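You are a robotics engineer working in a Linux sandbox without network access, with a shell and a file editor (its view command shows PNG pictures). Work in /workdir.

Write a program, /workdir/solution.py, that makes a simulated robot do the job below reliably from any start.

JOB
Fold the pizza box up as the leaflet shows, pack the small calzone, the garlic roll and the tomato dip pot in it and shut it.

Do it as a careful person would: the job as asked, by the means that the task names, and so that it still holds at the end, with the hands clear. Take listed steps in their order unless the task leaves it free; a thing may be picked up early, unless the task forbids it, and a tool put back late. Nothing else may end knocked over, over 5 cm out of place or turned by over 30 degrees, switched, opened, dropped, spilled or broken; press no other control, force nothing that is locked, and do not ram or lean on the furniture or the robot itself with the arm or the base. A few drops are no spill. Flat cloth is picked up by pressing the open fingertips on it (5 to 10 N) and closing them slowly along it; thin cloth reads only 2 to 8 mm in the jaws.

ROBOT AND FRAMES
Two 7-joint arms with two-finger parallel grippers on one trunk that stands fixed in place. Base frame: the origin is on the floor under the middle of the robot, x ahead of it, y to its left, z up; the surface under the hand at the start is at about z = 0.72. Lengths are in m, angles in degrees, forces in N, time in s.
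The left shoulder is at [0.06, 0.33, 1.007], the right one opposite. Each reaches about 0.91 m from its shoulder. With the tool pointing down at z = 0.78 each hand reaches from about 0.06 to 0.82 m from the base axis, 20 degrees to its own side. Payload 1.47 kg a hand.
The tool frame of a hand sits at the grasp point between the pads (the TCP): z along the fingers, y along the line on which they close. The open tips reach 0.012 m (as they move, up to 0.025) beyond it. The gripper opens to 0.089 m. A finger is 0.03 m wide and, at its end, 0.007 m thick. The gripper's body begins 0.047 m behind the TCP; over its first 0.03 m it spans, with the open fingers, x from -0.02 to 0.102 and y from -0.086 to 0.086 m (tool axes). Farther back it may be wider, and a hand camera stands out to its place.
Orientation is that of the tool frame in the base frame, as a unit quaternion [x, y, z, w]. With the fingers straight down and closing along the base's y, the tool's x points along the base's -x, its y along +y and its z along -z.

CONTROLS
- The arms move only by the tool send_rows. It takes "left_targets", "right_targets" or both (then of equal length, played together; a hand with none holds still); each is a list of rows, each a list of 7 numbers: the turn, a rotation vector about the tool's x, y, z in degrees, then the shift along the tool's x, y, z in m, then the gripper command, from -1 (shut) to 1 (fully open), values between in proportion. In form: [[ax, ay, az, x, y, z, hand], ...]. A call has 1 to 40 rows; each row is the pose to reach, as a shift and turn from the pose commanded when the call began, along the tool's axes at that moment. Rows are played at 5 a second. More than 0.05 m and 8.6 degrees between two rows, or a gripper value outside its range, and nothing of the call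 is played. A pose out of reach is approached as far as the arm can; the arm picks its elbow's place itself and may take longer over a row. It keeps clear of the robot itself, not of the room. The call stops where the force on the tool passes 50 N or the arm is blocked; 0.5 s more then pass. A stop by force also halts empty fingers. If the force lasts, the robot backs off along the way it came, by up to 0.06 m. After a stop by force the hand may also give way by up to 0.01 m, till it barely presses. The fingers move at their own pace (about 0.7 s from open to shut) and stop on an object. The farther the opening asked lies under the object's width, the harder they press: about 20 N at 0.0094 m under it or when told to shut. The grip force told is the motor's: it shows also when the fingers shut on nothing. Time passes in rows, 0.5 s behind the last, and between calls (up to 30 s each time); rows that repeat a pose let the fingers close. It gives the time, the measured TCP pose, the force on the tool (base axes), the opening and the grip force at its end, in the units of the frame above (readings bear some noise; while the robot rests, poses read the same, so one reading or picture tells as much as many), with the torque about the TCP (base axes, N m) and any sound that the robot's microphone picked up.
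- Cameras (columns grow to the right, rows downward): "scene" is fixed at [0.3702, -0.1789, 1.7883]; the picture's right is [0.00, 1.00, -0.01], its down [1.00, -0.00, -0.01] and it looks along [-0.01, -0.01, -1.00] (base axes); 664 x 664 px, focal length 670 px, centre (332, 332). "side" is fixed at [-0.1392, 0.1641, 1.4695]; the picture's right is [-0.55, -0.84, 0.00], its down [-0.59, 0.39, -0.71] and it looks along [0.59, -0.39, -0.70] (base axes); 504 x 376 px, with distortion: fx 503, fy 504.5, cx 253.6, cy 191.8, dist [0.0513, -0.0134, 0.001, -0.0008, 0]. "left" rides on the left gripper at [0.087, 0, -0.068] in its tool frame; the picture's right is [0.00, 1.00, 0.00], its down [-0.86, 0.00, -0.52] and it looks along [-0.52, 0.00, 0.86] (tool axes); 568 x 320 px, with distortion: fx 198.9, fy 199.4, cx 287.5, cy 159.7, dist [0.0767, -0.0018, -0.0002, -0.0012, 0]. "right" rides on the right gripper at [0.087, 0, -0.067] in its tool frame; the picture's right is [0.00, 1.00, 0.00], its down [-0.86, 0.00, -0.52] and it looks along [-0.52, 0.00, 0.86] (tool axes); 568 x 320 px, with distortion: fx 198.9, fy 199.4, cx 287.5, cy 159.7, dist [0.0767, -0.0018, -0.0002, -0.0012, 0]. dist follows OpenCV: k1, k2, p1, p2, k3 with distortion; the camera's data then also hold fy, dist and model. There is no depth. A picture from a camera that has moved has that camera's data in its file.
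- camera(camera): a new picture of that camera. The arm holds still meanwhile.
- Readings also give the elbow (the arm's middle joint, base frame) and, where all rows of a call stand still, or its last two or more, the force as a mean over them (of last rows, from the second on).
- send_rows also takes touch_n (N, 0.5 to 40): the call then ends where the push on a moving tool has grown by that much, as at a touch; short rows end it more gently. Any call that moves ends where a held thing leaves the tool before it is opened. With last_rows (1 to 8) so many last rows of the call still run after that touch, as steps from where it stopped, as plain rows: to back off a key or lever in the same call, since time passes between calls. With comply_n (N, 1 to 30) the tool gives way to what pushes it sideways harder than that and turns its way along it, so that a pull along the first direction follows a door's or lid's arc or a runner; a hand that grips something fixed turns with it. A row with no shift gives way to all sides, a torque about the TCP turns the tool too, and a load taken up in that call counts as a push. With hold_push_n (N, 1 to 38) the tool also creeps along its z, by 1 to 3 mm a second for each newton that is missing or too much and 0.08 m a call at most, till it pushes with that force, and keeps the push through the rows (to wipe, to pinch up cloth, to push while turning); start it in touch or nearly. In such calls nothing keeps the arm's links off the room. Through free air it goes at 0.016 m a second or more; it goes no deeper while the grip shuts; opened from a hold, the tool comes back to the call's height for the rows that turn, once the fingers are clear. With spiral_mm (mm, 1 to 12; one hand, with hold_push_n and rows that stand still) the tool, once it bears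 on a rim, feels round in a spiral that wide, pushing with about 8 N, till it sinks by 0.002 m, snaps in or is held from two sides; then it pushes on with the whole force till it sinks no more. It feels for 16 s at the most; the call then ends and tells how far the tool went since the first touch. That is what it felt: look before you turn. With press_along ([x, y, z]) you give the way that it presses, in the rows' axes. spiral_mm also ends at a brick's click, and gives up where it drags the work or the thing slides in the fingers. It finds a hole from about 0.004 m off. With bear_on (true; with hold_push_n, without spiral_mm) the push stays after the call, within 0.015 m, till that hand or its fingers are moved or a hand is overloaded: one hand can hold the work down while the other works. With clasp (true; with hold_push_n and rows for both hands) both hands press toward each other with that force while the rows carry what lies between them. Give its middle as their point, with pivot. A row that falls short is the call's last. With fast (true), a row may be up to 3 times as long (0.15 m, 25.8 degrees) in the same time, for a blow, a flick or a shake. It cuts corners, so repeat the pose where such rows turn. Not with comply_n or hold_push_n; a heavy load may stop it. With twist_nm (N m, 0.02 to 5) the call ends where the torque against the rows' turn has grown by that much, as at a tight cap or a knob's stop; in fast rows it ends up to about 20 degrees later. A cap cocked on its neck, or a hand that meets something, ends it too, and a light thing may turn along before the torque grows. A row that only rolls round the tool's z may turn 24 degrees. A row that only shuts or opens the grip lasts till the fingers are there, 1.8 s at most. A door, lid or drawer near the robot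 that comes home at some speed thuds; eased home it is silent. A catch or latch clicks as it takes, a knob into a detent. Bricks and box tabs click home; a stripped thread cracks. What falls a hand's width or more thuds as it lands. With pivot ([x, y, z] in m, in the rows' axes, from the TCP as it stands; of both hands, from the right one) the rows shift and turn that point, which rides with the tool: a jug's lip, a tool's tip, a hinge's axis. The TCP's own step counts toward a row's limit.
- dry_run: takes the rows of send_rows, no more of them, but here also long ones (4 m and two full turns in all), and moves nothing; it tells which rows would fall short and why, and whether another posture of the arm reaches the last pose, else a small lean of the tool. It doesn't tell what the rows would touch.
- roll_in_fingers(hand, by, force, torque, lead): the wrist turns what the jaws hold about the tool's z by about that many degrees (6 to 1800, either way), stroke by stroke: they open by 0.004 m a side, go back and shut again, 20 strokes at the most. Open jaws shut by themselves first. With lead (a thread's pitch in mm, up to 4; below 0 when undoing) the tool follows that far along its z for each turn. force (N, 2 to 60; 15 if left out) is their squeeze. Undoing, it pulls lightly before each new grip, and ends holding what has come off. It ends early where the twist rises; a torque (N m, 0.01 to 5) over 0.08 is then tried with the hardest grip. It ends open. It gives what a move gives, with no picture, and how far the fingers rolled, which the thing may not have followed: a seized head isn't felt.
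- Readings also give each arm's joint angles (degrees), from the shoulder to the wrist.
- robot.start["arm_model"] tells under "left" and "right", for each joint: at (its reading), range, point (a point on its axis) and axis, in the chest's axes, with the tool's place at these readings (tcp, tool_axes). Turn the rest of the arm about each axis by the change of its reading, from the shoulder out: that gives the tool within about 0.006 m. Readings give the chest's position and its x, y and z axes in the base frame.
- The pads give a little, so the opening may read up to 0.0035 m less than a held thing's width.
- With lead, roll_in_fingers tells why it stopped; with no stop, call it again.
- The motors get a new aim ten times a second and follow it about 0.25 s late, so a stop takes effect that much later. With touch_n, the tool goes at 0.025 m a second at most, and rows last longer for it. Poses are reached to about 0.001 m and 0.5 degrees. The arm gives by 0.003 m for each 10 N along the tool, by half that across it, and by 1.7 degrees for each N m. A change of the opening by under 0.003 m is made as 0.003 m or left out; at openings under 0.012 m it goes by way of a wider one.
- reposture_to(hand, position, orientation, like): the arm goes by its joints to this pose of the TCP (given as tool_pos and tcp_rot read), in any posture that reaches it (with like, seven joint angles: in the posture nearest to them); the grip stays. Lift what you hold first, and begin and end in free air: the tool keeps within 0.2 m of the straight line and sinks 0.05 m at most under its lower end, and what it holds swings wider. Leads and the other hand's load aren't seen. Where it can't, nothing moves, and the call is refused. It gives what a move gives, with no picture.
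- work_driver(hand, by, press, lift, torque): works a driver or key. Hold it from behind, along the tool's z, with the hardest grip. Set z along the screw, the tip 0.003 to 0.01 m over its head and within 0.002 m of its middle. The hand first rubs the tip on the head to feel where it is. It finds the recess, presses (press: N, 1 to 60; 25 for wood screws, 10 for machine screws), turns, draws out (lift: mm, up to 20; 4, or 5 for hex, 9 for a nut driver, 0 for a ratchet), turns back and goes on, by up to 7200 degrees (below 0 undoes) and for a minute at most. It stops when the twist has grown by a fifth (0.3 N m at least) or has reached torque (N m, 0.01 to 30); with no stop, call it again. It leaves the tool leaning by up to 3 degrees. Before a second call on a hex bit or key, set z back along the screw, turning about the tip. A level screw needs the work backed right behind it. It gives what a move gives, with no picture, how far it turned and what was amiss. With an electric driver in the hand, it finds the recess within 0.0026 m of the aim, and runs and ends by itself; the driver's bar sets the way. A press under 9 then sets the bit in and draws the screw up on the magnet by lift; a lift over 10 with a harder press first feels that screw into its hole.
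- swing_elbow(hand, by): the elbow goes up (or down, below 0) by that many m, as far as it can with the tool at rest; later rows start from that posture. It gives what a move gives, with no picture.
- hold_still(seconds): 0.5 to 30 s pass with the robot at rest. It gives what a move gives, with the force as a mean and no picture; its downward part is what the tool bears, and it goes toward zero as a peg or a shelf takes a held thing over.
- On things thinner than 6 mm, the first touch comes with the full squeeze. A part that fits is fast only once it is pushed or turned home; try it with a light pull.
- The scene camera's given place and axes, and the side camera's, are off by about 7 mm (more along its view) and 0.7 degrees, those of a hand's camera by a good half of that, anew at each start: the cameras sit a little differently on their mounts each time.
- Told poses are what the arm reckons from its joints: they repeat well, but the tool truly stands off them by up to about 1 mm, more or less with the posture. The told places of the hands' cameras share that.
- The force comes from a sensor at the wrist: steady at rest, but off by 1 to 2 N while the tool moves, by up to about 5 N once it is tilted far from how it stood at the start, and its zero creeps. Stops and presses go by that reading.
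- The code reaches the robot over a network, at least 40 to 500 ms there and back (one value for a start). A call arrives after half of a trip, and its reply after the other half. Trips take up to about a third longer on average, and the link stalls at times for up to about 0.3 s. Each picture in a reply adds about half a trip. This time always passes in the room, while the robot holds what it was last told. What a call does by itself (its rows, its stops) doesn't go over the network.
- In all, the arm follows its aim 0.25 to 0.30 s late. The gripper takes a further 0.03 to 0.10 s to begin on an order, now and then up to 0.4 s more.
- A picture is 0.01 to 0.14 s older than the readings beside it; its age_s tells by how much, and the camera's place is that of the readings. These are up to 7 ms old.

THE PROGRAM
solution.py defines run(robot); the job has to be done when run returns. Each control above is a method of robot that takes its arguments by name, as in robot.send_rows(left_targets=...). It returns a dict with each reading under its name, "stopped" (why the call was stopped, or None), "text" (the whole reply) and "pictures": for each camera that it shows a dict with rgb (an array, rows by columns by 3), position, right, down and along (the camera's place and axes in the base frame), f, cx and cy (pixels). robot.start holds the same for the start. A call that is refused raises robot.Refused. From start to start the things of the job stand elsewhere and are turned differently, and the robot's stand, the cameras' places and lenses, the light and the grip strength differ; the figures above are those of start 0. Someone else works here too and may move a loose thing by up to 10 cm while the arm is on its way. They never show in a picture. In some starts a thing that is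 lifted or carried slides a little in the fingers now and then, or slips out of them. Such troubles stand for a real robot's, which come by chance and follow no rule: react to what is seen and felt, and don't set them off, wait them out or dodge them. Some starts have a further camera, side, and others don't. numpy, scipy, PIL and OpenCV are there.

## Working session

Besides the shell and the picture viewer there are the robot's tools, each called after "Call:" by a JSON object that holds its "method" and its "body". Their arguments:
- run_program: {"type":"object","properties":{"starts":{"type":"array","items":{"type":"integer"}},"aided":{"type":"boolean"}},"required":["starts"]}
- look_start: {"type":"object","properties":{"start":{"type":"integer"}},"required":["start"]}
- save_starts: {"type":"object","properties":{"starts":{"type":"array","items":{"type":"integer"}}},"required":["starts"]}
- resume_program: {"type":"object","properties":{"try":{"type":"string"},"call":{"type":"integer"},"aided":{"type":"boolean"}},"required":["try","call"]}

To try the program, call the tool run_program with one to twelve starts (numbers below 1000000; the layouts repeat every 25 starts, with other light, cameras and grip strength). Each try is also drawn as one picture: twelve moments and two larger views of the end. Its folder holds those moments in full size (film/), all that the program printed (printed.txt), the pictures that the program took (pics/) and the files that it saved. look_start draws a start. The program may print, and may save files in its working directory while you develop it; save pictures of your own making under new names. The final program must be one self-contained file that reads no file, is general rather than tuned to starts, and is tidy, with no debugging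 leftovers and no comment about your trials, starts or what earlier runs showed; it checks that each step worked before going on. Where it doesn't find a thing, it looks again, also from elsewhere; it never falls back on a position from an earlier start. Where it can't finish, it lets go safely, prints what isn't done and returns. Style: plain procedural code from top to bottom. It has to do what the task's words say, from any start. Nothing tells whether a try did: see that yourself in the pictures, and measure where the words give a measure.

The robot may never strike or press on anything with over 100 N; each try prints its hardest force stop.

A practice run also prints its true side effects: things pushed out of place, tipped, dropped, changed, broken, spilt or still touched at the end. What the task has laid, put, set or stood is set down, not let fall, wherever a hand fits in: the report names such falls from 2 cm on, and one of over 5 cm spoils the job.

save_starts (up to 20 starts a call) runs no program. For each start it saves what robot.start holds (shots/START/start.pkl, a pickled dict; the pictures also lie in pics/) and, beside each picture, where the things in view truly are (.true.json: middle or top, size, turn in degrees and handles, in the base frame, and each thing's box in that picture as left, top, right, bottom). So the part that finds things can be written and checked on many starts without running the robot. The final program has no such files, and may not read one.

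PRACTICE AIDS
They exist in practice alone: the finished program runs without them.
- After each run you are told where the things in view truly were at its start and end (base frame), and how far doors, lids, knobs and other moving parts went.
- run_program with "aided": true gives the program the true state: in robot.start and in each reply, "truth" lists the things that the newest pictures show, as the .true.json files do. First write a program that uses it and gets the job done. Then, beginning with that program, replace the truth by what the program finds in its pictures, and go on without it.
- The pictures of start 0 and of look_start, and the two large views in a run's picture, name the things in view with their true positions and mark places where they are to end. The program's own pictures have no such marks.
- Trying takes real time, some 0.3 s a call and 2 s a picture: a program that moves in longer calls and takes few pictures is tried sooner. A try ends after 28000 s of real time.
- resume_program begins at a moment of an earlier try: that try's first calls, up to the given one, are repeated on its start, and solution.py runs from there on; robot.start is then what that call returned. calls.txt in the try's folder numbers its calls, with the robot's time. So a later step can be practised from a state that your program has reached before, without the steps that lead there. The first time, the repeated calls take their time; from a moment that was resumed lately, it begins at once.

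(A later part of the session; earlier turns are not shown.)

```bash
cd /workdir/src; cat p6_food.py p7_shut.py p8_run.py mk.py zdev.py
```

```text
# ---------------------------------------------------------------- the food

FOODS = {"calzone": 0.048, "garlic roll": 0.044, "dip pot": 0.049}  # the opening that holds each without a dent
CALZONE_LENGTH = 0.114
FOOD_WIDTH = 0.054
FOOD_HEIGHT = 0.032
BOARD_HEIGHT = 0.012
CARRY_HEIGHT = 0.06
LOOSE = 0.061
CELL = 0.002


def food_colour(view, grid, name):
    """Where a view shows the baked food's gold or the pot's white lid (0 to 1)."""
    slope = slopes(view, grid)
    rgb, (shade, brightness) = sample(view, slope), view["light"]
    if name == "dip pot":
        white = likeness(view, rgb)[..., WHITE] * (rgb[..., 1] > 1.15 * brightness)
        return cv2.morphologyEx(white.astype(np.float32), cv2.MORPH_CLOSE, np.ones((5, 5), np.uint8))
    over_red, over_blue = np.moveaxis(tint(rgb) - shade, -1, 0)
    gold = np.clip((over_blue - 0.33) / 0.07, 0, 1) * (over_red > -0.45) * (rgb[..., 1] > 0.6 * brightness)
    return gold.astype(np.float32)


def food_outline(name, yaw, grown=0.0):
    """A disc, or the calzone's half moon, on a patch of cells."""
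    x, y = np.meshgrid(*[np.arange(-40, 41) * CELL] * 2, indexing="ij")
    if name != "calzone":
        return np.hypot(x, y) < FOOD_WIDTH / 2 + grown
    c, s, _ = flat(yaw)
    along, across = c * x + s * y, c * y - s * x + FOOD_WIDTH / 2
    return (np.hypot(along / (CALZONE_LENGTH / 2 + grown), across / (FOOD_WIDTH + grown)) < 1) & (across > -grown)


def other_foods(name):
    """The middles of discs, each as wide as a food, that cover the other foods."""
    return [place[:2] + flat(place[2])[:2] * along for other, place in S["food"].items() if other != name
            for along in ((-0.03, -0.015, 0, 0.015, 0.03) if other == "calzone" else [0])]


def spot_food(view, name, around, reach, support):
    """The best match for a food within `reach` of a point: (score, x, y, turn)."""
    xs, ys = (middle + np.arange(-reach - 0.08, reach + 0.08, CELL) for middle in around)
    grid = table_grid(xs, ys, support + FOOD_HEIGHT * (1 if name == "dip pot" else 0.45))
    colour = food_colour(view, grid, name)
    for point in other_foods(name):
        colour[np.linalg.norm(grid[..., :2] - point, axis=-1) < FOOD_WIDTH / 2] = 0
    on_table = np.outer(xs > S["edge"], ys < S["wall"] + TABLE_LENGTH)[40:-40, 40:-40]
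    best = -1.0, 0, 0, 0
    for yaw in range(0, 360, 4) if name == "calzone" else [0]:
        inside, ring = food_outline(name, yaw), food_outline(name, yaw, 0.011) & ~food_outline(name, yaw, 0.003)
        scores = cv2.matchTemplate(colour, (inside / inside.sum() - 1.3 * ring / ring.sum()).astype(np.float32),
                                   cv2.TM_CCORR)
        scores = cv2.GaussianBlur(scores, (0, 0), 1) * on_table
        i, j = np.unravel_index(scores.argmax(), scores.shape)
        best = max(best, (float(scores[i, j]), xs[i + 40], ys[j + 40], yaw))
    return best


def box_place(place):
    return to_box([*place[:2], 0])[:2]


def in_box(place, margin=0.0):
    return np.abs(box_place(place)).max() < 0.103 + margin


def support_under(view, place):
    """The height of what a food stands on: the box's floor, the table or the serving board."""
    if in_box(place):
        return CARD
    ring = np.array([[[*place[:2], TABLE_Z] + flat(a) * r for a in range(0, 360, 10)] for r in (0.03, 0.035)])
    return 0.0 if likeness(view, sample(view, slopes(view, ring)))[..., TABLE].mean() > 0.1 else BOARD_HEIGHT


def look_down_at(place, height=0.17):
    """Takes a picture with the left hand's camera from nearly straight above a place."""
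    travel("left", (np.array([place[0] - 0.035, place[1], TABLE_Z + height]), hand_turn(0), FULL_OPEN))
    if height > 0.2:
        elbow_up("left")
    return look("left")[0]


def find_food(name):
    """Finds a food from above, wherever it is, and notes its (x, y, turn, height of its support).
    Tells whether it shows its whole outline, as it does when it lies flat."""
    places = [S["box"][:2] + by for by in ([0.05, 0.25], [0.2, 0.2], [-0.08, 0.22], [0.05, 0.36], [0, 0.03])]
    if name in S["food"]:
        places.insert(0, S["food"][name][:2])
    best = 0.25, None
    for place in places:
        rough = spot_food(look_down_at(place, 0.28), name, place, 0.2, BOARD_HEIGHT)
        if rough[0] > 0.2:
            view = look_down_at(rough[1:3])
            support = support_under(view, spot_food(view, name, rough[1:3], 0.11, BOARD_HEIGHT)[1:3])
            score, *found = spot_food(view, name, rough[1:3], 0.11, support)
            if score > 0.62:
                S["food"][name] = np.array([*found, support])
                return True
            if score > best[0] and name in S["food"] and in_box(found, 0.06):
                best = score, np.array([*found, support])
    if best[1] is None:
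        raise Trouble(f"the {name} was not found")
    S["food"][name] = best[1]
    return False


def choose_grip(name):
    """The heading and the opening that leave the fingers room beside the box's walls and the other foods."""
    place, yaw = S["food"][name][:2], S["food"][name][2]
    walls = [to_base(flat(a) * 0.103 / np.abs(flat(a)).max())[:2] for a in range(0, 360, 2)]
    def room(heading, opening):
        fingers = np.array([place + flat(heading + 90)[:2] * side * out + flat(heading)[:2] * along
                            for side in (-1, 1) for out in (0.03, opening / 2 + 0.007)
                            for along in (-HALF_FINGER, 0, HALF_FINGER)])
        return min(np.linalg.norm(fingers - point, axis=1).min() - gap
                   for points, gap in ((walls, 0.014), (other_foods(name), 0.028)) for point in points)
    for opening in (FULL_OPEN, 0.078, 0.068):
        heading = max([wrap(2 * yaw) / 2] if name == "calzone" else range(-90, 90, 10),
                      key=lambda heading: min(room(heading, opening), 0.025) - 0.00005 * abs(heading))
        if room(heading, opening) > 0:
            return heading, opening
    return None


def food_pose(place, z, heading, opening):
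    """The upright left hand, its fingertips at height z."""
    return np.array([*place[:2], TABLE_Z + z + tip_length(opening)]), hand_turn(heading), opening


def nudge(start, stroke, z):
    """Lowers the shut fingertips to height z beside a food, or onto its rim, and pushes it along."""
    heading = wrap(2 * heading_of(stroke) + 180) / 2
    travel("left", food_pose(start, 0.08, heading, 0.0), 0.12)
    if move("left", [food_pose(start, z, heading, 0.0)], 0.002, touch_n=2):
        z = tip_place("left")[2]
    move("left", [food_pose(start + stroke, z, heading, 0.0)], 0.002, touch_n=5)
    move("left", [(S["left"][0] - unit(stroke) * 0.004 + UP * 0.01, *S["left"][1:])], 0.005)


def free_food(name, on_edge):
    """Makes a food ready to be gripped: it is pushed off a wall or off its neighbour, or tipped back onto its base."""
    *place, yaw, support = S["food"][name]
    place = np.array([*place, 0])
    x, y = box_place(place)
    outward = box_turn().apply([0, np.sign(y), 0] if abs(y) > abs(x) else [np.sign(x), 0, 0])
    if in_box(place):
        nudge(place + outward * min(0.038, 0.0875 - max(abs(x), abs(y))), outward * -0.04, 0.016)
    elif in_box(place, 0.07) and S["box"][1] > S["lane"] - 0.07:
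        drag_tray(outward * -0.04, -0.072 * np.sign(x))
    elif on_edge:
        nudge(place + flat(yaw + 90) * 0.04, flat(yaw - 90) * 0.08, support + 0.044)
    else:
        nearest = min(other_foods(name), key=lambda point: np.linalg.norm(point - place[:2]))
        way = unit(place - [*nearest, 0])
        nudge(place - way * 0.02, way * 0.035, support + 0.015)


def feel_support(place, heading, z):
    """Lowers the fingertips from height z in small steps; returns the height at which they meet something."""
    move("left", [food_pose(place, z, heading, LOOSE)[:2] + (S["left"][2],)] + [food_pose(place, z, heading, LOOSE)] * 3)
    rest = force("left")
    while z > -0.002 and (force("left") - rest)[2] < 1:
        z -= 0.0006
        move("left", [food_pose(place, z, heading, LOOSE)] * 2)
    return z + 0.0003 * (force("left") - rest)[2]


def holds_food():
    return S["reply"]["left_finger_force"] > 1.2


def grip_food(name, heading, opening):
    """Takes a food as low down as can be, for the calzone's rim is thin. Tells whether the fingers hold it."""
    place = S["food"][name]
    travel("left", food_pose(place, 0.08, heading, opening), 0.12)
    score, *found = spot_food(look("left")[0], name, place[:2], 0.11, place[3])
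    if score > 0.45 and np.linalg.norm(found[:2] - place[:2]) > 0.018:
        raise Trouble(f"the {name} has moved")
    z = place[3] + 0.003
    if move("left", [food_pose(place, z, heading, opening)], 0.004, touch_n=3):
        z = tip_place("left")[2] + 0.003
    if z > place[3] + 0.018:
        return False
    pos, rot, _ = food_pose(place, feel_support(place, heading, z), heading, FOODS[name])
    move("left", [(pos, rot, width) for width in np.repeat(np.linspace(LOOSE, FOODS[name], 4), 3)])
    S["carrying"] = holds_food()
    return S["carrying"]


def carry_to(name, spot):
    """Carries the food just over the front wall and lowers it to the box's floor.
    There the fingers are to lie across the calzone, or along a diagonal."""
    for _ in range(3):
        locate()
        place, heading = to_base([*spot, 0]), S["box"][2] - 45 * np.sign(spot[0])
        move("left", [shifted("left", UP * (CARRY_HEIGHT - tip_place("left")[2])),
                      food_pose(place, CARRY_HEIGHT, heading, FOODS[name])], 0.012)
        if not holds_food():
            raise Trouble(f"the {name} has slipped out")
        lower_food()
        if tip_place("left")[2] < 0.022:
            return
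    raise Trouble(f"the {name}'s spot is not free")


def lower_food():
    move("left", [shifted("left", UP * (CARD - tip_place("left")[2]))], 0.004, touch_n=3)


def release_food():
    """Lowers whatever the left fingers hold until it stands, opens them and draws them up."""
    carrying, S["carrying"] = S["carrying"], False
    if carrying and holds_food() and tip_place("left")[2] > 0.022:
        lower_food()
    if S["left"][2] > FOOD_WIDTH / 2:
        opening = max(S["left"][2], LOOSE + 0.005)
        move("left", [shifted("left", np.zeros(3), opening)] * 3 + [shifted("left", UP * 0.04, opening)], 0.01)


def pack(name, spot):
    """The step has worked when the food has been set down and is then seen at its spot."""
    put, missed = False, np.inf
    for _ in range(12):
        try:
            whole = find_food(name)
            locate()
            place = S["food"][name][:2].copy()
            if put and whole and np.linalg.norm(box_place(place) - spot) < 0.014:
                return
            put, grip = False, choose_grip(name)
            if not (whole and grip) or np.linalg.norm(place - missed) < 0.008:
                free_food(name, name == "calzone" and grip is not None)
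                missed = np.inf
            elif grip_food(name, *grip):
                carry_to(name, spot)
                put, S["food"][name][:2] = True, S["left"][0][:2]
            else:
                missed = place
        except Trouble as trouble:
            print("Starting the step again:", trouble)
        release_food()
    raise Trouble(f"the {name} could not be packed")


def pack_food():
    for name in FOODS:
        find_food(name)
    side = 1 if S["food"]["garlic roll"][0] > S["food"]["dip pot"][0] else -1
    for name, spot in zip(FOODS, ((0, -0.042), (0.039 * side, 0.039), (-0.039 * side, 0.039))):
        pack(name, spot)


# ---------------------------------------------------------------- shutting the box


def guide_pose(y, z, lean):
    """The left fingertips' corners before the front wall, the hand leaning away from the lid."""
    return tip_pose([0, y, z], hand_turn(90, lean, 90), 0.05, x=-HALF_FINGER)


def lid_pose(angle, outside=0.0015):
    """The right hand's leading fingertip near the lid's free edge."""
    return tip_pose(lid_place(angle, 0.175, outside), hand_turn(0, 22, -90), 0.08, y=-0.047)


def straddle_pose(slope, y):
    """One finger behind the back wall at y, the other on the lid, which stands `slope` above level."""
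    ahead, above, _ = flat(22) * 0.08
    z = 0.051 + (ahead - 0.0015) * np.tan(np.radians(slope)) - above
    return tip_pose([0, y, z], hand_turn(0, 22, -90), 0.08, y=0.04)


def bring_lid_over():
    """The left hand stops the box from sliding while the right one pushes the lid nearly down."""
    first = min(S["folds"]["back"] + S["folds"]["lid"], 110)
    travel("left", guide_pose(0.17, 0.15, 40))
    pos, rot, opening = lid_pose(first)
    travel("right", (pos + box_turn().apply([0, -0.07, 0]), rot, opening), 0.28)
    locate()
    S["release"]["left"] = guide_pose(0.165, 0.08, 10)
    move("left", [guide_pose(0.15, 0.07, 40), guide_pose(0.13, 0.043, 40), guide_pose(0.11, 0.043, 40)], 0.01)
    move("right", [lid_pose(a) for a in np.arange(first - 8, 113, 3)], 0.012)
    move("right", [straddle_pose(*place) for place in (
        (58, -0.135), (50, -0.125), (42, -0.118), (34, -0.114), (26, -0.113), (20, -0.113), (15, -0.113))], 0.004)
    move("right", [straddle_pose(15, -0.107)], 0.002)


def tuck_flap():
    """The left hand pushes the flap in behind the front wall while the right one lowers the lid."""
    move("left", [guide_pose(0.135, 0.045, 40), guide_pose(0.15, 0.054, 10)], 0.01)
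    move("left", [guide_pose(0.125, 0.054, 10), guide_pose(0.09, 0.054, 10)], 0.003)
    move("right", [straddle_pose(slope, -0.107) for slope in range(14, 5, -1)])
    move("left", [guide_pose(0.11, 0.057, 10), S["release"].pop("left")], 0.005)
    move("right", [straddle_pose(slope, -0.107) for slope in range(5, -2, -1)])
    dwell(5)
    move("right", [shifted("right", [0, -0.01, 0.02]), shifted("right", [0, -0.02, 0.1])], 0.005)


def shut_lid():
    for _ in range(3):
        try:
            make_room(*FLAPS["flap"][6:])
            bring_lid_over()
            tuck_flap()
            withdraw()
            dwell(10)
            S["folds"].update(back=89, lid=90, flap=88)
            locate("lid", "back")
        except Trouble as trouble:
            let_go("left")
            S["folds"].update(back=49, lid=42)
            recover(trouble, "back", "lid", "flap")
        if S["folds"]["back"] + S["folds"]["lid"] > 175:
            return
    raise Trouble("the lid does not stay shut")


# ---------------------------------------------------------------- the job


def begin(robot):
    S.update(robot=robot, reply=robot.start, carrying=False, locked=False, clicks=0, food={}, release={}, box=np.zeros(3),
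             folds={name: 0.0 for name in PANELS}, mount={camera: np.zeros(6) for camera in ("scene", *SIDE)})
    for hand in SIDE:
        S[hand] = (*measured(hand), robot.start[hand + "_width"])


def find_box():
    survey()
    choose_place()
    for hand in SIDE:
        stand_by(hand)


def fold_side_walls():
    fold_flap("near wall")
    fold_flap("far wall")


def fold_ears():
    for name in EARS:
        fold_ear(name)


def raise_front_wall():
    fold_flap("front")


def fold_lid_edges():
    S["home"], S["lane"] = max(S["edge"] + 0.12, 0.438), min(S["board"] - 0.135, S["wall"] + 0.66)
    for name in ("far wing", "near wing", "flap"):
        fold_flap(name)


STEPS = [(find_box, "find the box"), (fold_side_walls, "fold the side walls up"), (fold_ears, "fold the ears in"),
         (raise_front_wall, "fold the front wall up"), (lock_front_wall, "roll the inner wall into its slots"),
         (fold_lid_edges, "fold the lid's wings and flap up"), (raise_lid, "raise the back wall and the lid"),
         (pack_food, "pack the food"), (shut_lid, "shut the lid")]


def give_up():
    """Sets down what is held and takes the hands clear."""
    try:
        release_food()
        withdraw()
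    except (Trouble, S["robot"].Refused) as trouble:
        print("The hands are not clear:", trouble)


def run(robot):
    begin(robot)
    for number, (step, _) in enumerate(STEPS):
        try:
            step()
        except (Trouble, robot.Refused) as trouble:
            print(f"Stopped: {trouble}. Not done:", "; ".join(what for _, what in STEPS[number:]))
            give_up()
            return
    print("The box is folded, packed and shut.")
#!/usr/bin/env python3
"""mk.py [dev [to=STEP] [from=RUN:STEP]]"""
import sys,glob,pickle,os
os.chdir('/workdir/src')
s=''.join(open(f).read() for f in sorted(glob.glob('p[0-9]*.py')))
if 'dev' in sys.argv:
    o=dict(a.split('=') for a in sys.argv if '=' in a); res=first=None
    if 'from' in o:
        run,first=o['from'].split(':'); res=open(f'/workdir/runs/{run}/state_{first}.pkl','rb').read(); print('resume',run,'call',pickle.loads(res)['call'])
    s+=open('zdev.py').read()+f"RESUME={res!r}\nFIRST={first!r}\nLASTSTEP={o.get('to')!r}\n"
    if 'extra' in o: s+=open(o['extra']).read()
open('/workdir/solution.py','w').write(s); compile(s,'s','exec'); print(len(s.split('\n')),'lines')


# ======== development overlay
import pickle, sys, traceback, time
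from scipy.optimize import least_squares
np.set_printoptions(precision=4, suppress=True, linewidth=200)
T = {}; LAST = {}; D = {'call': 0, 'seen': set(), 'shots': [], 'elbow': 0, 'fmax': 0, 'err': [0, 0, 0]}; LOG = open('log.txt', 'w')
TN = {'front': 'front wall', 'top': 'wall top', 'inner': 'inner wall', 'back': 'back wall', 'lid': 'lid', 'flap': 'lid flap'}
for a, b in (('far', 'left'), ('near', 'right')):
    TN.update({a + ' wall': b + ' side', a + ' front ear': b + ' front ear', a + ' back ear': b + ' back ear', a + ' wing': b + ' lid wing'})
PIV = {'front': (0, .1066), 'back': (0, -.1065), 'far wall': (.1015, 0), 'near wall': (-.1015, 0), 'top': (0, .1547), 'inner': (0, .1613), 'lid': (0, -.1545), 'flap': (0, -.358)}
def log(*a): print(D['call'], *a, file=LOG, flush=True)
def print(*a, **k):
    if 'file' not in k: log('PRINT', *a); a = (D['call'], *a)
    __import__('builtins').print(*a, **k)
def short(n): return ''.join(w[0] for w in n.replace('wing','W').split()) if ' ' in n else n
def tfolds(): return {**{n: T.get('pizza box ' + t, {}).get('now', 0) for n, t in TN.items()}, 'far tab': 0, 'near tab': 0, 'base': 0}
def angles():
    f = tfolds(); ch = [n for n in f if abs(f[n] - LAST.get(n, 0)) > .9]; LAST.update({n: f[n] for n in ch})
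    return ' '.join(f'{short(n)}={f[n]:.0f}' for n in ch)
def tbox():
    folds = tfolds(); b = T['pizza box']; box = np.array([*b['centre'][:2], wrap(b['yaw'] - 180)])
    use = [n for n in PIV if 'pizza box ' + TN[n] in D['seen']]; w = 1 if 'pizza box' in D['seen'] else .001
    def res(p):
        fr = panel_frames(p, folds); r = [w * (p[2] - box[2]) * .001, *(w * (p[:2] - box[:2]))]
        for n in use: r += list((fr[n][0] @ [*PIV[n], .0015] + fr[n][1] - T['pizza box ' + TN[n]]['pivot'])[:2])
        return np.array(r) * 1000
    return least_squares(res, box, x_scale=[.001, .001, .1]).x
def caller():
    st = [f for f in traceback.extract_stack()[:-2] if f.name not in ('call', 'move', 'move_hands', 'dwell', '<listcomp>')]
    return st[-2].name + '>' + st[-1].name
class Spy:
    def __init__(self, robot): self.r = robot; self.start = robot.start; self.Refused = robot.Refused; self.note(robot.start)
    def note(self, r):
        for x in r.get('truth') or []: T[x['name']] = x; D['seen'].add(x['name'])
    def __getattr__(self, name):
        def call(**k):
            D['call'] += 1
            if name != 'camera': D['seen'] = set()
            r = getattr(self.r, name)(**k)
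            if name != 'hold_still': self.note(r)
            if name == 'camera':
                p = r['pictures'][k['camera']]
                D['shots'].append(dict(name=k['camera'], call=D['call'], pic={**p, 'rgb': cv2.imencode('.jpg', np.ascontiguousarray(p['rgb']), [1, 97, cv2.IMWRITE_JPEG_SAMPLING_FACTOR, cv2.IMWRITE_JPEG_SAMPLING_FACTOR_444])[1]},
                                       reply={a: b for a, b in S['reply'].items() if a not in ('pictures', 'text', 'truth', 'arm_model')}))
                return r
            if name == 'dry_run': return r
            old, S['reply'] = S['reply'], r; s = ''
            for h in SIDE:
                F = force(h); D['fmax'] = max(D['fmax'], np.linalg.norm(F))
                if h + '_targets' in k or k.get('hand') == h or abs(F).max() > 4:
                    s += f" {h[0]}{'*' if h + '_targets' in k else ''}{(tip_place(h) * 1000).round(1)} F{F.round(1)} w{r[h + '_width'] * 1000:.1f}" + (f" g{r[h + '_finger_force']:.1f}" if r[h + '_finger_force'] > .3 else '')
                    if 'travel' in caller() or 'elbow' in caller() or 'fold_ear' in caller(): s += f" j{np.round(r[h + '_joint angles']).astype(int)}"
            S['reply'] = old; D['elbow'] = min(D['elbow'], r['right_elbow'][1])
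            log(caller(), s, angles())
            for l in r['text'].split('\n'):
                if not l.startswith(('stops so far', 'time_s', 'left_', 'right_', 'chest', 'left joints', 'right joints', 'truth', 'taken')) and 'changed by as much' not in l and 'hardest press' not in l: log('   !', l[:230])
            return r
        return call
def state(): return {k: v for k, v in S.items() if k not in ('robot', 'reply')}
_locate, _fit, _survey = locate, fit_box, survey
def fit_box(*a, **k):
    r = _fit(*a, **k); D['fits'].append(round(float(r[0]), 2)); return r
def judged(fn, tag):
    def inner(*a):
        before = pickle.dumps(state()); D['shots'] = []; D['fits'] = []; t = time.process_time()
        try: return fn(*a)
        finally:
            rec = dict(args=a, before=pickle.loads(before), after=state(), shots=D['shots'], T=dict(T), seen=set(D['seen']))
            s = ''
            if 'pizza box' in T:
                tb, tf = tbox(), tfolds(); e = (S['box'] - tb) * [1000, 1000, 1]; rec.update(box=tb, folds=tf)
                s = f'err{e.round(1)} ' + ' '.join(f'{short(n)}:{S["folds"][n]:.0f}/{tf[n]:.0f}' for n in TN if abs(S['folds'][n] - tf[n]) > 2.5 or n in a)
                D['err'] = np.maximum(D['err'], abs(e))
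            else: s = ' '.join(f'{short(n)}:{S["folds"][n]:.0f}' for n in a)
            log('  ' + tag, S['box'].round(3), D['fits'], s, f'{time.process_time() - t:.1f}s')
            pickle.dump(rec, open(f"L{D['call']:04d}.pkl", 'wb'))
    return inner
locate, survey = judged(_locate, 'LOCATE'), judged(_survey, 'SURVEY')
def staged(step):
    def inner():
        pickle.dump(dict(S=state(), call=D['call'], T=T), open(f'state_{step.__name__}.pkl', 'wb')); log('=====', step.__name__)
        D.update(elbow=0, fmax=0, err=[0, 0, 0]); n = D['call']
        try: step()
        finally:
            ch = tfolds() if T else S['folds']
            log('#####', f"{n} {step.__name__[-10:]} {S['box'].round(3)} e{np.round(D['err'], 1)} el{D['elbow'] - S.get('wall', 0):.2f}",
                  ' '.join(f'{short(k)}={ch[k]:.0f}' for k in TN if abs(ch[k] - D.get('shown', {}).get(k, 0)) > 2)); D['shown'] = dict(ch)
    return inner
_begin = begin
def begin(robot):
    global STEPS
    spy = Spy(robot); _begin(spy)
    names = [s.__name__ for s, _ in STEPS]
    if RESUME:
        st = pickle.loads(RESUME); S.update(st['S']); D['call'] = st['call']; T.update({**st['T'], **T}); D['shown'] = tfolds()
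    STEPS = [(staged(s), w) for s, w in STEPS[names.index(FIRST) if FIRST else 0: names.index(LASTSTEP) + 1 if LASTSTEP else None]]
_spot = spot_food
def spot_food(view, name, around, reach, support):
    r = _spot(view, name, around, reach, support); s = ''
    t = T.get({'calzone': 'small calzone', 'dip pot': 'tomato dip pot'}.get(name, name))
    if t: s = f"err{((np.array(r[1:3]) - t['centre'][:2]) * 1000).round(0)} z{t['centre'][2] - TABLE_Z:.3f} yaw{t['yaw']} tilt{t.get('tilt')}"
    log('  SPOT', name, f'{r[0]:.2f}', np.round(r[1:], 3), support, s)
    if D['shots']: pickle.dump(dict(name=name, around=around, reach=reach, support=support, shot=D['shots'][-1], S=state(), T=dict(T)), open(f"F{D['call']:04d}.pkl", 'wb'))
    return r
```

```bash
cd /workdir; cat dev/lg.sh; W=190 dev/lg.sh 058_start2 569 620 | cut -c1-220
```

```text
#!/bin/bash
# lg.sh RUN FROM TO [grep -v pattern]
d=/workdir/runs/$1; [ -d $d ] || d=$(ls -d /workdir/runs/$1* | head -1)
awk -v a=$2 -v b=$3 '$1>=a && $1<=b' $d/log.txt | grep -vE "${4:-press_to}" | sed -E 's/ (l|r)\[[^]]*\] F(\[[^]]*\]) w0.0 g[0-9.]*/ H\2/; s/ w0.0 g[0-9.]*//; s/\[ +/[/g; s/ +/ /g; s/^([0-9]+) [a-z_<>]*>/\1 /' | cut -c1-${W:-170}
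569 travel r*[40.3 -220.4 200.1] F[-0.1 -0.5 0.6] j[6 -7 4 128 1 58 9] 
569 ##### 417 _lid_edges [0.438 -0.034 0.309] e[0.3 1. 0.2] el0.25 flap=59 fW=95 nW=99
569 ===== raise_lid
570 travel r*[-0.3 -380.4 200.2] F[-0. -0.1 0.5] w69.9 j[-4 -14 -8 136 -2 57 -11] 
571 travel l*[-0. 32.3 76.9] F[0.4 -0.1 0.4] j[15 13 21 134 52 25 -102] 
574 LOCATE [0.438 -0.034 0.194] [0.93] err[0.2 1. -0.1] 0.4s
575 hold_down l*[-0.1 31.8 14.6] F[0.2 0.2 0.4] 
576 hold_down l*[-0. 32.1 10.1] F[-0.4 0.5 2. ] 
584 LOCATE [0.438 -0.035 0.181] [0.94] err[0.2 0.6 -0.1] 0.3s
585 lift_lid H[-1.8 1.5 22.2] r*[0. -352.6 73.2] F[0.2 -0.3 0.8] w69.9 
586 lift_lid H[-1.6 1.4 21.9] r*[-0.8 -353.2 22.5] F[-0.1 -0.2 0.4] w69.9 
587 lift_lid r*[0.6 -353.9 18.8] F[-0.1 -0.7 0.7] w2.7 g19.0 flap=102
587 ! stopped in row 1 (left hand): the force on the tool passed its limit at 50 N (the readings are from after the stop); the commanded pose is now the measured one
587 PRINT Starting the step again: a move was cut short: stopped in row 1 (left hand): the force on the tool passed its limit at 50 N (the readings are from after the stop); the commanded po
588 rise H[0.5 -2.9 7.3] r*[-0.2 -350.9 115.1] F[0. 5. -2.] w3.2 g18.9 lid=7 flap=81
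589 let_go l*[0.2 31.4 14.9] F[0.6 -1.1 2.8] flap=82
590 rise l*[-1.2 32.6 98.2] F[0.2 -0. 0.4] flap=83
591 rise l*[-1.4 32.6 119.5] F[0.4 -0.1 0.2] 
592 rise l*[-1.7 32.5 138.9] F[0.3 -0. 0.4] j[14 4 21 134 46 33 -94] 
593 travel l*[40.2 219.8 200.3] F[0.2 -0. 0.2] j[-2 -5 20 126 2 58 18] back=6
594 elbow_up H[0.3 -0. 0.2] j[-2 -5 20 126 2 58 18] 
594 ! left hand out of reach, approached as far as the arm can: row 1
595 rise r*[0.5 -353.7 137.4] F[-0.3 -0.5 0.1] w2.7 g18.8 j[-2 -10 0 143 -17 47 9] flap=81
596 travel r*[39.6 -219.6 198.9] F[-0.4 -1.3 0.3] w3.2 g18.9 j[6 -7 5 128 0 59 10] flap=61
600 locate l*[70.1 220.3 230.4] F[0.1 0.1 0.1] 
601 locate r*[69.3 -219.6 229.6] F[0.1 -0.6 0.2] w2.7 g19.0 lid=4 flap=59
605 locate l*[9.1 219.8 249.1] F[0.1 0.1 0. ] back=4
606 locate r*[9.3 -219.6 249.3] F[0.1 -0.3 0.1] w2.7 g19.0 flap=57
610 locate l*[39.3 220.8 270.2] F[0.5 0.3 0.3] 
611 locate r*[39.3 -220. 268.6] F[-0.4 -0.6 0.5] w3.2 g19.2 flap=54
614 LOCATE [0.438 -0.035 0.181] [0.02, 0.36, 0.02, 0.19, 0.05, 0.24, 0.02, 0.22] err[-39.7 -88.9 0.3] back:0/3 lid:0/3 flap:61/54 19.0s
614 ##### 569 raise_lid [0.438 -0.035 0.181] e[39.7 88.9 0.3] el0.36 back=3 lid=3 flap=54
614 PRINT Stopped: the box was not recognised in the pictures. Not done: raise the back wall and the lid; pack the food; shut the lid
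615 travel l*[40.6 219.1 200.4] F[0.2 0.1 0. ] j[-1 -4 20 126 2 58 18] 
616 elbow_up H[0.3 0.1 0.2] j[-1 -4 20 126 2 58 18] 
616 ! left hand out of reach, approached as far as the arm can: row 1
617 travel r*[40.1 -220.3 201. ] F[0.3 -1.6 0.6] w2.7 g18.8 j[6 -7 5 128 0 59 10] flap=63
```

```bash
cd /workdir; W=190 dev/lg.sh 058_start10 825 870 | cut -c1-220; echo; W=190 dev/lg.sh 058_start3 15 90 | cut -c1-200
```

```text
825 LOCATE [0.438 -0.043 0.294] [0.89] err[-0.5 0.2 0.1] 0.5s
825 ##### 650 pack_food [0.438 -0.043 0.294] e[0.8 0.5 0.2] el0.35 nbe=88
825 ===== shut_lid
826 travel l*[0.8 181.6 140.1] F[-0.5 0.1 0.3] w50.1 j[18 -3 -9 143 56 49 58] 
827 travel r*[-0.2 -412.5 93.7] F[0.3 -0.8 -0.7] w80.0 j[6 10 -35 132 30 56 -50] 
830 LOCATE [0.438 -0.044 0.32 ] [0.73] err[-0.1 0.1 0.2] 0.5s
831 bring_lid_over l*[-0.4 121. 33.6] F[-0.3 0.2 0.3] w50.1 
832 bring_lid_over r*[1.6 -87.3 196.6] F[0.5 -1.6 -0.4] w80.0 lid=20
833 bring_lid_over r*[1.7 -75.7 57.1] F[-0. -0.1 0.9] w80.3 g1.3 back=90 lid=72 fbe=90 nbe=90
834 bring_lid_over r*[2.2 -70.1 57.3] F[0.3 -1.7 0.4] w80.0 lid=73
835 tuck_flap l*[-0.4 164.5 52.3] F[-0.1 0.2 0.3] w50.1 
836 tuck_flap l*[-0.7 106.2 50.8] F[-0.5 4.9 0. ] w49.7 r[2.1 -70.6 60.3] F[-1.7 -4.1 6. ] w81.6 g6.8 back=87 flap=93
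837 tuck_flap r*[3.2 -71.2 51.2] F[-1.8 -4.2 11.1] w82.4 g8.0 back=86 lid=80 flap=101
838 tuck_flap l*[-1.1 136.5 58.8] F[-0.9 0.2 0.4] w50.1 back=90 lid=82 flap=60
838 ! stopped in row 8 (right hand): the held thing left the tool; the commanded pose is now the measured one
839 tuck_flap l*[-0.2 179.8 77.6] F[-0.7 0.3 0.5] w50.1 
840 tuck_flap r*[1.7 -69.9 39.3] F[-1.7 -1.7 5.2] w80.9 g3.0 lid=86 flap=46
841 tuck_flap r[1.9 -69.9 39. ] F[-1.2 -1.5 5. ] w80.3 g2.5 
842 tuck_flap r*[1.3 -90.6 136.2] F[0.1 -0.7 -0.8] w79.6 back=67 lid=58 flap=48
843 rise l*[-0.8 179.8 117.5] F[-0.8 -0.1 0.3] w50.1 fbe=88 nbe=88
844 rise l*[-0.3 179.7 137.6] F[-0.5 0.5 0.2] w50.1 j[38 -5 -15 139 12 42 105] 
845 travel l*[40.1 219.6 200.4] F[-0.5 0.3 0.6] j[37 -4 -16 125 -1 59 22] 
846 rise r*[0.7 -90.3 266.3] F[0.1 -0.6 -0.6] w79.6 j[27 -16 -9 131 22 59 7] back=54 lid=55
847 travel r*[39.9 -380.2 259.7] F[0.1 -0.2 -0.9] j[11 -9 -22 120 -3 68 -10] 
848 elbow_up H[0.1 -0.3 -0.8] j[11 -9 -22 120 -3 68 -10] 
848 ! right hand out of reach, approached as far as the arm can: row 1
849 shut_lid 
852 LOCATE [0.439 -0.042 0.383] [0.71, 0.71] err[-0.5 0.4 0.4] back:83/54 lid:18/55 flap:87/48 fW:99/96 nW:109/98 6.1s
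853 travel l*[0.4 182.1 139.8] F[-0.4 0.1 0.7] w50.4 j[29 -4 -20 143 56 48 58] 
854 travel r*[0.4 -191.1 204.7] F[-0. -0.5 -0.3] w80.3 j[22 -15 -19 139 21 56 -8] 
857 LOCATE [0.439 -0.042 0.389] [0.57, 0.57] err[-0.4 0.1 0.4] back:82/54 lid:20/55 flap:87/48 fW:99/96 nW:109/98 3.3s
858 bring_lid_over l*[-0.3 121.2 33.4] F[-0.2 0.3 0.5] w50.4 
859 bring_lid_over r*[0.8 -87.5 194.7] F[0.1 -0.6 -0.7] w80.3 lid=58
860 bring_lid_over l[1. 126.6 33.7] F[-0. 7.6 1.2] w50.4 g1.3 r*[12.3 -83.4 95.5] F[-0.2 -8.1 3.3] w86.1 back=67 lid=60 fbe=113 fW=102 nW=104
860 ! stopped in row 39 (right hand): the force on the tool passed its limit at 52 N (the readings are from after the stop); the commanded pose is now the measured one
861 let_go l*[-0.1 176. 77.7] F[-0.4 0.1 0.6] w50.4 back=70 lid=59 fbe=119 nbe=116
862 rise l*[-0.6 176.1 97.2] F[-0.1 -0.1 0.3] w50.4 
862 PRINT Starting the step again: a move was cut short: stopped in row 39 (right hand): the force on the tool passed its limit at 52 N (the readings are from after the stop); the commanded 
863 rise l*[-0.3 176.1 118.4] F[-0.4 0.4 0.6] w50.4 fbe=120 nbe=116
864 rise r*[12.1 -77.5 125.1] F[-0. -1.2 -0.4] w80.0 back=68 fbe=90 fW=96 nbe=89 nW=99
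865 rise l*[-1.3 176.4 136.8] F[-0.3 0.1 0.5] w50.4 j[50 -5 -26 139 10 42 107] 
866 travel l*[40.8 219.6 200.8] F[-0.3 0.1 0.6] j[47 -4 -26 124 -2 59 23] fw=92 nw=92
867 elbow_up H[-0.6 -0.2 0.7] j[47 -4 -26 124 -2 59 23] 
867 ! left hand out of reach, approached as far as the arm can: row 1
868 rise r*[11. -76.9 265.1] F[0.1 -0.5 -1. ] w80.0 j[24 -14 -7 132 29 56 1] back=54 lid=55
869 travel r*[39.3 -380.3 262.9] F[-0. -0.3 -0.7] j[7 -10 -18 120 -4 68 -10] 

15 travel r*[40.1 -220.5 200.2] F[-0. 0.2 0.3] j[-12 -6 -1 127 0 59 -5] 
15 ##### 0 find_box [0.469 -0.197 -6.875] e[0.5 0.3 0. ] el0.22 
15 ===== fold_side_walls
16 travel l*[-0. 129.7 70.2] F[0.2 0.2 0.3] j[32 32 13 100 -9 49 42] 
17 travel r*[-0.6 -219.5 70.1] F[0.2 0.4 0.1] j[-12 1 -1 144 0 35 -6] 
20 LOCATE [0.469 -0.197 -6.86 ] [0.91] err[0.7 -0.4 -0. ] 0.4s
21 slide_blank l*[-0.2 130.2 6.8] F[0. 0. 0.3] r*[0.2 -220.1 6.9] F[0.1 0.2 0.2] w0.0 g20.4 
22 slide_blank l*[-0.1 129.8 3.2] F[0.4 0.5 2. ] r*[0.3 -220.1 3.3] F[-0.3 0.2 2.7] w0.0 g19.1 
32 slide_blank l*[-10.8 129.8 3.3] F[4. 0.7 8.4] r*[0.6 -220.1 3.1] F[-2.9 2. 12.6] w0.0 g19.6 
33 slide_blank l*[-10. 129.6 3.1] F[5.1 1.1 10.1] r*[-0.1 -219.7 3.1] F[-5.2 2.9 12.9] w0.0 g18.9 
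34 slide_blank l*[-10.1 129.9 3.2] F[5.1 0.8 10.5] r*[0.2 -219.7 2.9] F[-4.4 3.3 12.6] w0.0 g19.2 
35 slide_blank l*[-8.6 130. 2.9] F[5.9 0.8 11.6] r*[0.1 -219.9 3.2] F[-4.9 2.6 12.8] w0.0 g19.6 
36 slide_blank l*[-2. 131.6 64.8] F[0. 0.6 0. ] r*[-1.5 -219.8 68.1] F[-0.2 0.2 -0.1] w0.0 g20.3 
37 rise l*[-13.8 131.3 136.8] F[0.5 0.5 0.2] j[36 19 13 108 -5 54 54] 
38 travel l*[40.2 219.9 199. ] F[0. 0.4 0.1] j[27 11 10 107 -2 62 38] 
39 rise r*[6.4 -220.1 136.1] F[-0. -0.1 -0.1] j[-13 -7 0 140 0 47 -16] 
40 travel r*[40.9 -220.1 199.7] F[0.1 -0.1 -0.1] j[-13 -6 1 128 0 58 -12] 
43 LOCATE [0.466 -0.198 -6.03 ] [0.88] err[0.4 -0.5 -0.1] 0.4s
44 travel l*[0. 129. 70.4] F[0.5 0.6 0.6] j[34 32 11 101 -8 49 43] 
45 travel r*[-0.5 -220.3 69.8] F[-0. 0.2 -0.3] j[-13 1 0 144 0 35 -7] 
48 LOCATE [0.467 -0.198 -5.99 ] [0.91] err[0.5 -0.5 -0. ] 0.4s
49 slide_blank l*[-0.5 130.5 6.6] F[-0.1 0.8 0.5] r*[0.9 -219.8 7.5] F[0.2 0. -0.1] w0.0 g20.4 
50 slide_blank l*[-0.4 130.4 3. ] F[-0.9 1.1 3.2] r*[0.5 -219.8 3.1] F[-1. 0.1 3. ] w0.0 g18.8 
60 slide_blank l*[-9.4 129.4 3.1] F[4.6 0.8 9.5] r*[0.9 -219.9 2.9] F[-2.8 2.7 11.7] w0.0 g18.9 
61 slide_blank l*[-10. 129.1 3.1] F[4.3 0.8 9.7] r*[0.6 -219.3 2.9] F[-4.1 2.6 12. ] w0.0 g19.4 
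62 slide_blank l*[-8.9 129.1 3.1] F[5.3 1.2 11.3] r*[0.1 -218.8 3. ] F[-3.8 2.9 12.2] w0.0 g18.9 
63 slide_blank l*[-8.5 129.6 3.2] F[5.4 1.5 11.3] r*[-0.1 -219.1 3. ] F[-5.1 3. 12.7] w0.0 g19.0 
64 slide_blank l*[-3.2 132. 64.5] F[0.2 0.4 0.5] r*[-1.2 -219.8 67.7] F[0.1 0.1 -0.3] w0.0 g19.8 
65 rise l*[-14. 131.7 135.5] F[0.6 0.5 -0.1] j[38 19 11 108 -4 53 53] 
66 travel l*[40.3 220. 199.8] F[0. 0.5 0.7] j[29 11 8 107 -2 62 38] 
67 rise r*[5.3 -220.1 136.1] F[0.1 -0.1 -0.3] j[-19 -7 5 140 1 47 -17] 
68 travel r*[41.2 -219.5 200.1] F[0.4 0.2 0.2] j[-18 -6 6 128 1 58 -13] 
71 LOCATE [0.464 -0.198 -5.364] [0.88] err[0.8 -0.5 -0. ] 0.5s
72 travel l*[-0.2 129.8 69.9] F[0.2 0.3 0.5] j[35 31 10 101 -6 48 42] 
73 travel r*[-0.1 -219.9 69.7] F[0.1 0.3 0.2] j[-18 2 6 144 0 35 -7] 
76 LOCATE [0.464 -0.198 -5.349] [0.9] err[0.8 -0.6 -0. ] 0.4s
77 slide_blank l*[-0.2 129.7 6.8] F[0.1 0.4 0.4] r*[0.5 -219.9 7.2] F[0.1 0.1 0.1] w0.0 g20.5 
78 slide_blank l*[0.1 129.3 3. ] F[0.9 -0. 2. ] r*[0.2 -219.9 3.2] F[-0.3 0.2 2.2] w0.0 g19.5 
85 slide_blank l*[-10.7 128.1 3. ] F[3.8 2.1 9.2] r*[0.7 -220.4 3. ] F[-3.6 2.8 13. ] w0.0 g19.0 
86 slide_blank l*[-10.9 128.5 3.1] F[4.3 1.2 9.4] r*[0.4 -219.7 3.1] F[-3.5 3. 12.7] w0.0 g19.1 
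87 slide_blank l*[-10.1 128.3 3.2] F[5.1 0.8 10.4] r*[0.1 -219.5 3.1] F[-2.4 2.6 10. ] w0.0 g18.6 
88 slide_blank l*[-0.9 130.8 65.6] F[0.3 0.4 0.5] r*[-1.1 -220.3 68.3] F[0.2 -0. 0.1] w0.0 g20.1 
89 rise l*[-10.5 129.8 136.1] F[0.4 0.4 0.4] j[39 19 9 107 -4 54 52] 
90 travel l*[40.6 221.1 200.1] F[0.3 0.1 0.6] j[31 11 6 107 -1 62 37] 
```

```bash
cd /workdir; ls runs | tail -50
```

```text
033_start0
034_start0
035_start0
036_start0
037_start0
038_start0
039_start0
040_start0
041_start0
042_start0
043_start0
044_start0
045_start0
046_start0
047_start1
047_start10
047_start12
047_start13
047_start16
047_start18
047_start19
047_start20
047_start21
047_start23
047_start5
047_start9
048_start0
049_start0
050_start0
051_start0
052_start0
053_start0
054_start1
054_start12
054_start2
054_start5
054_start7
054_start9
055_start5
056_start0
057_start0
058_start10
058_start2
058_start3
058_start4
058_start5
058_start6
058_start8
058_start9
059_start0
```

```bash
cd /workdir; for r in runs/05[2-9]*; do [ -f $r/log.txt ] || continue; n=$(grep -c "slide_blank l\*.*r\*" $r/log.txt); [ $n -gt 0 ] || continue; echo "== $r"; awk '/=====/{st=$3} /slide_blank/{if(!s){s=1; printf "%s from %s ", st, last}; prev2=prev; prev=$0} /LOCATE|SURVEY/{m=$0; sub(/^[0-9]+ +(LOCATE|SURVEY) /,"",m); sub(/\].*/,"]",m); last=m; if(s){s=0; f=prev2; gsub(/ w0.0 g[0-9.]*/,"",f); gsub(/[lr]\*\[[^]]*\]/,"",f); sub(/.*slide_blank/,"",f); print "to", m, f}}' $r/log.txt | sed -E 's/ +/ /g' | head -14; done
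```

```text
(no output)
```

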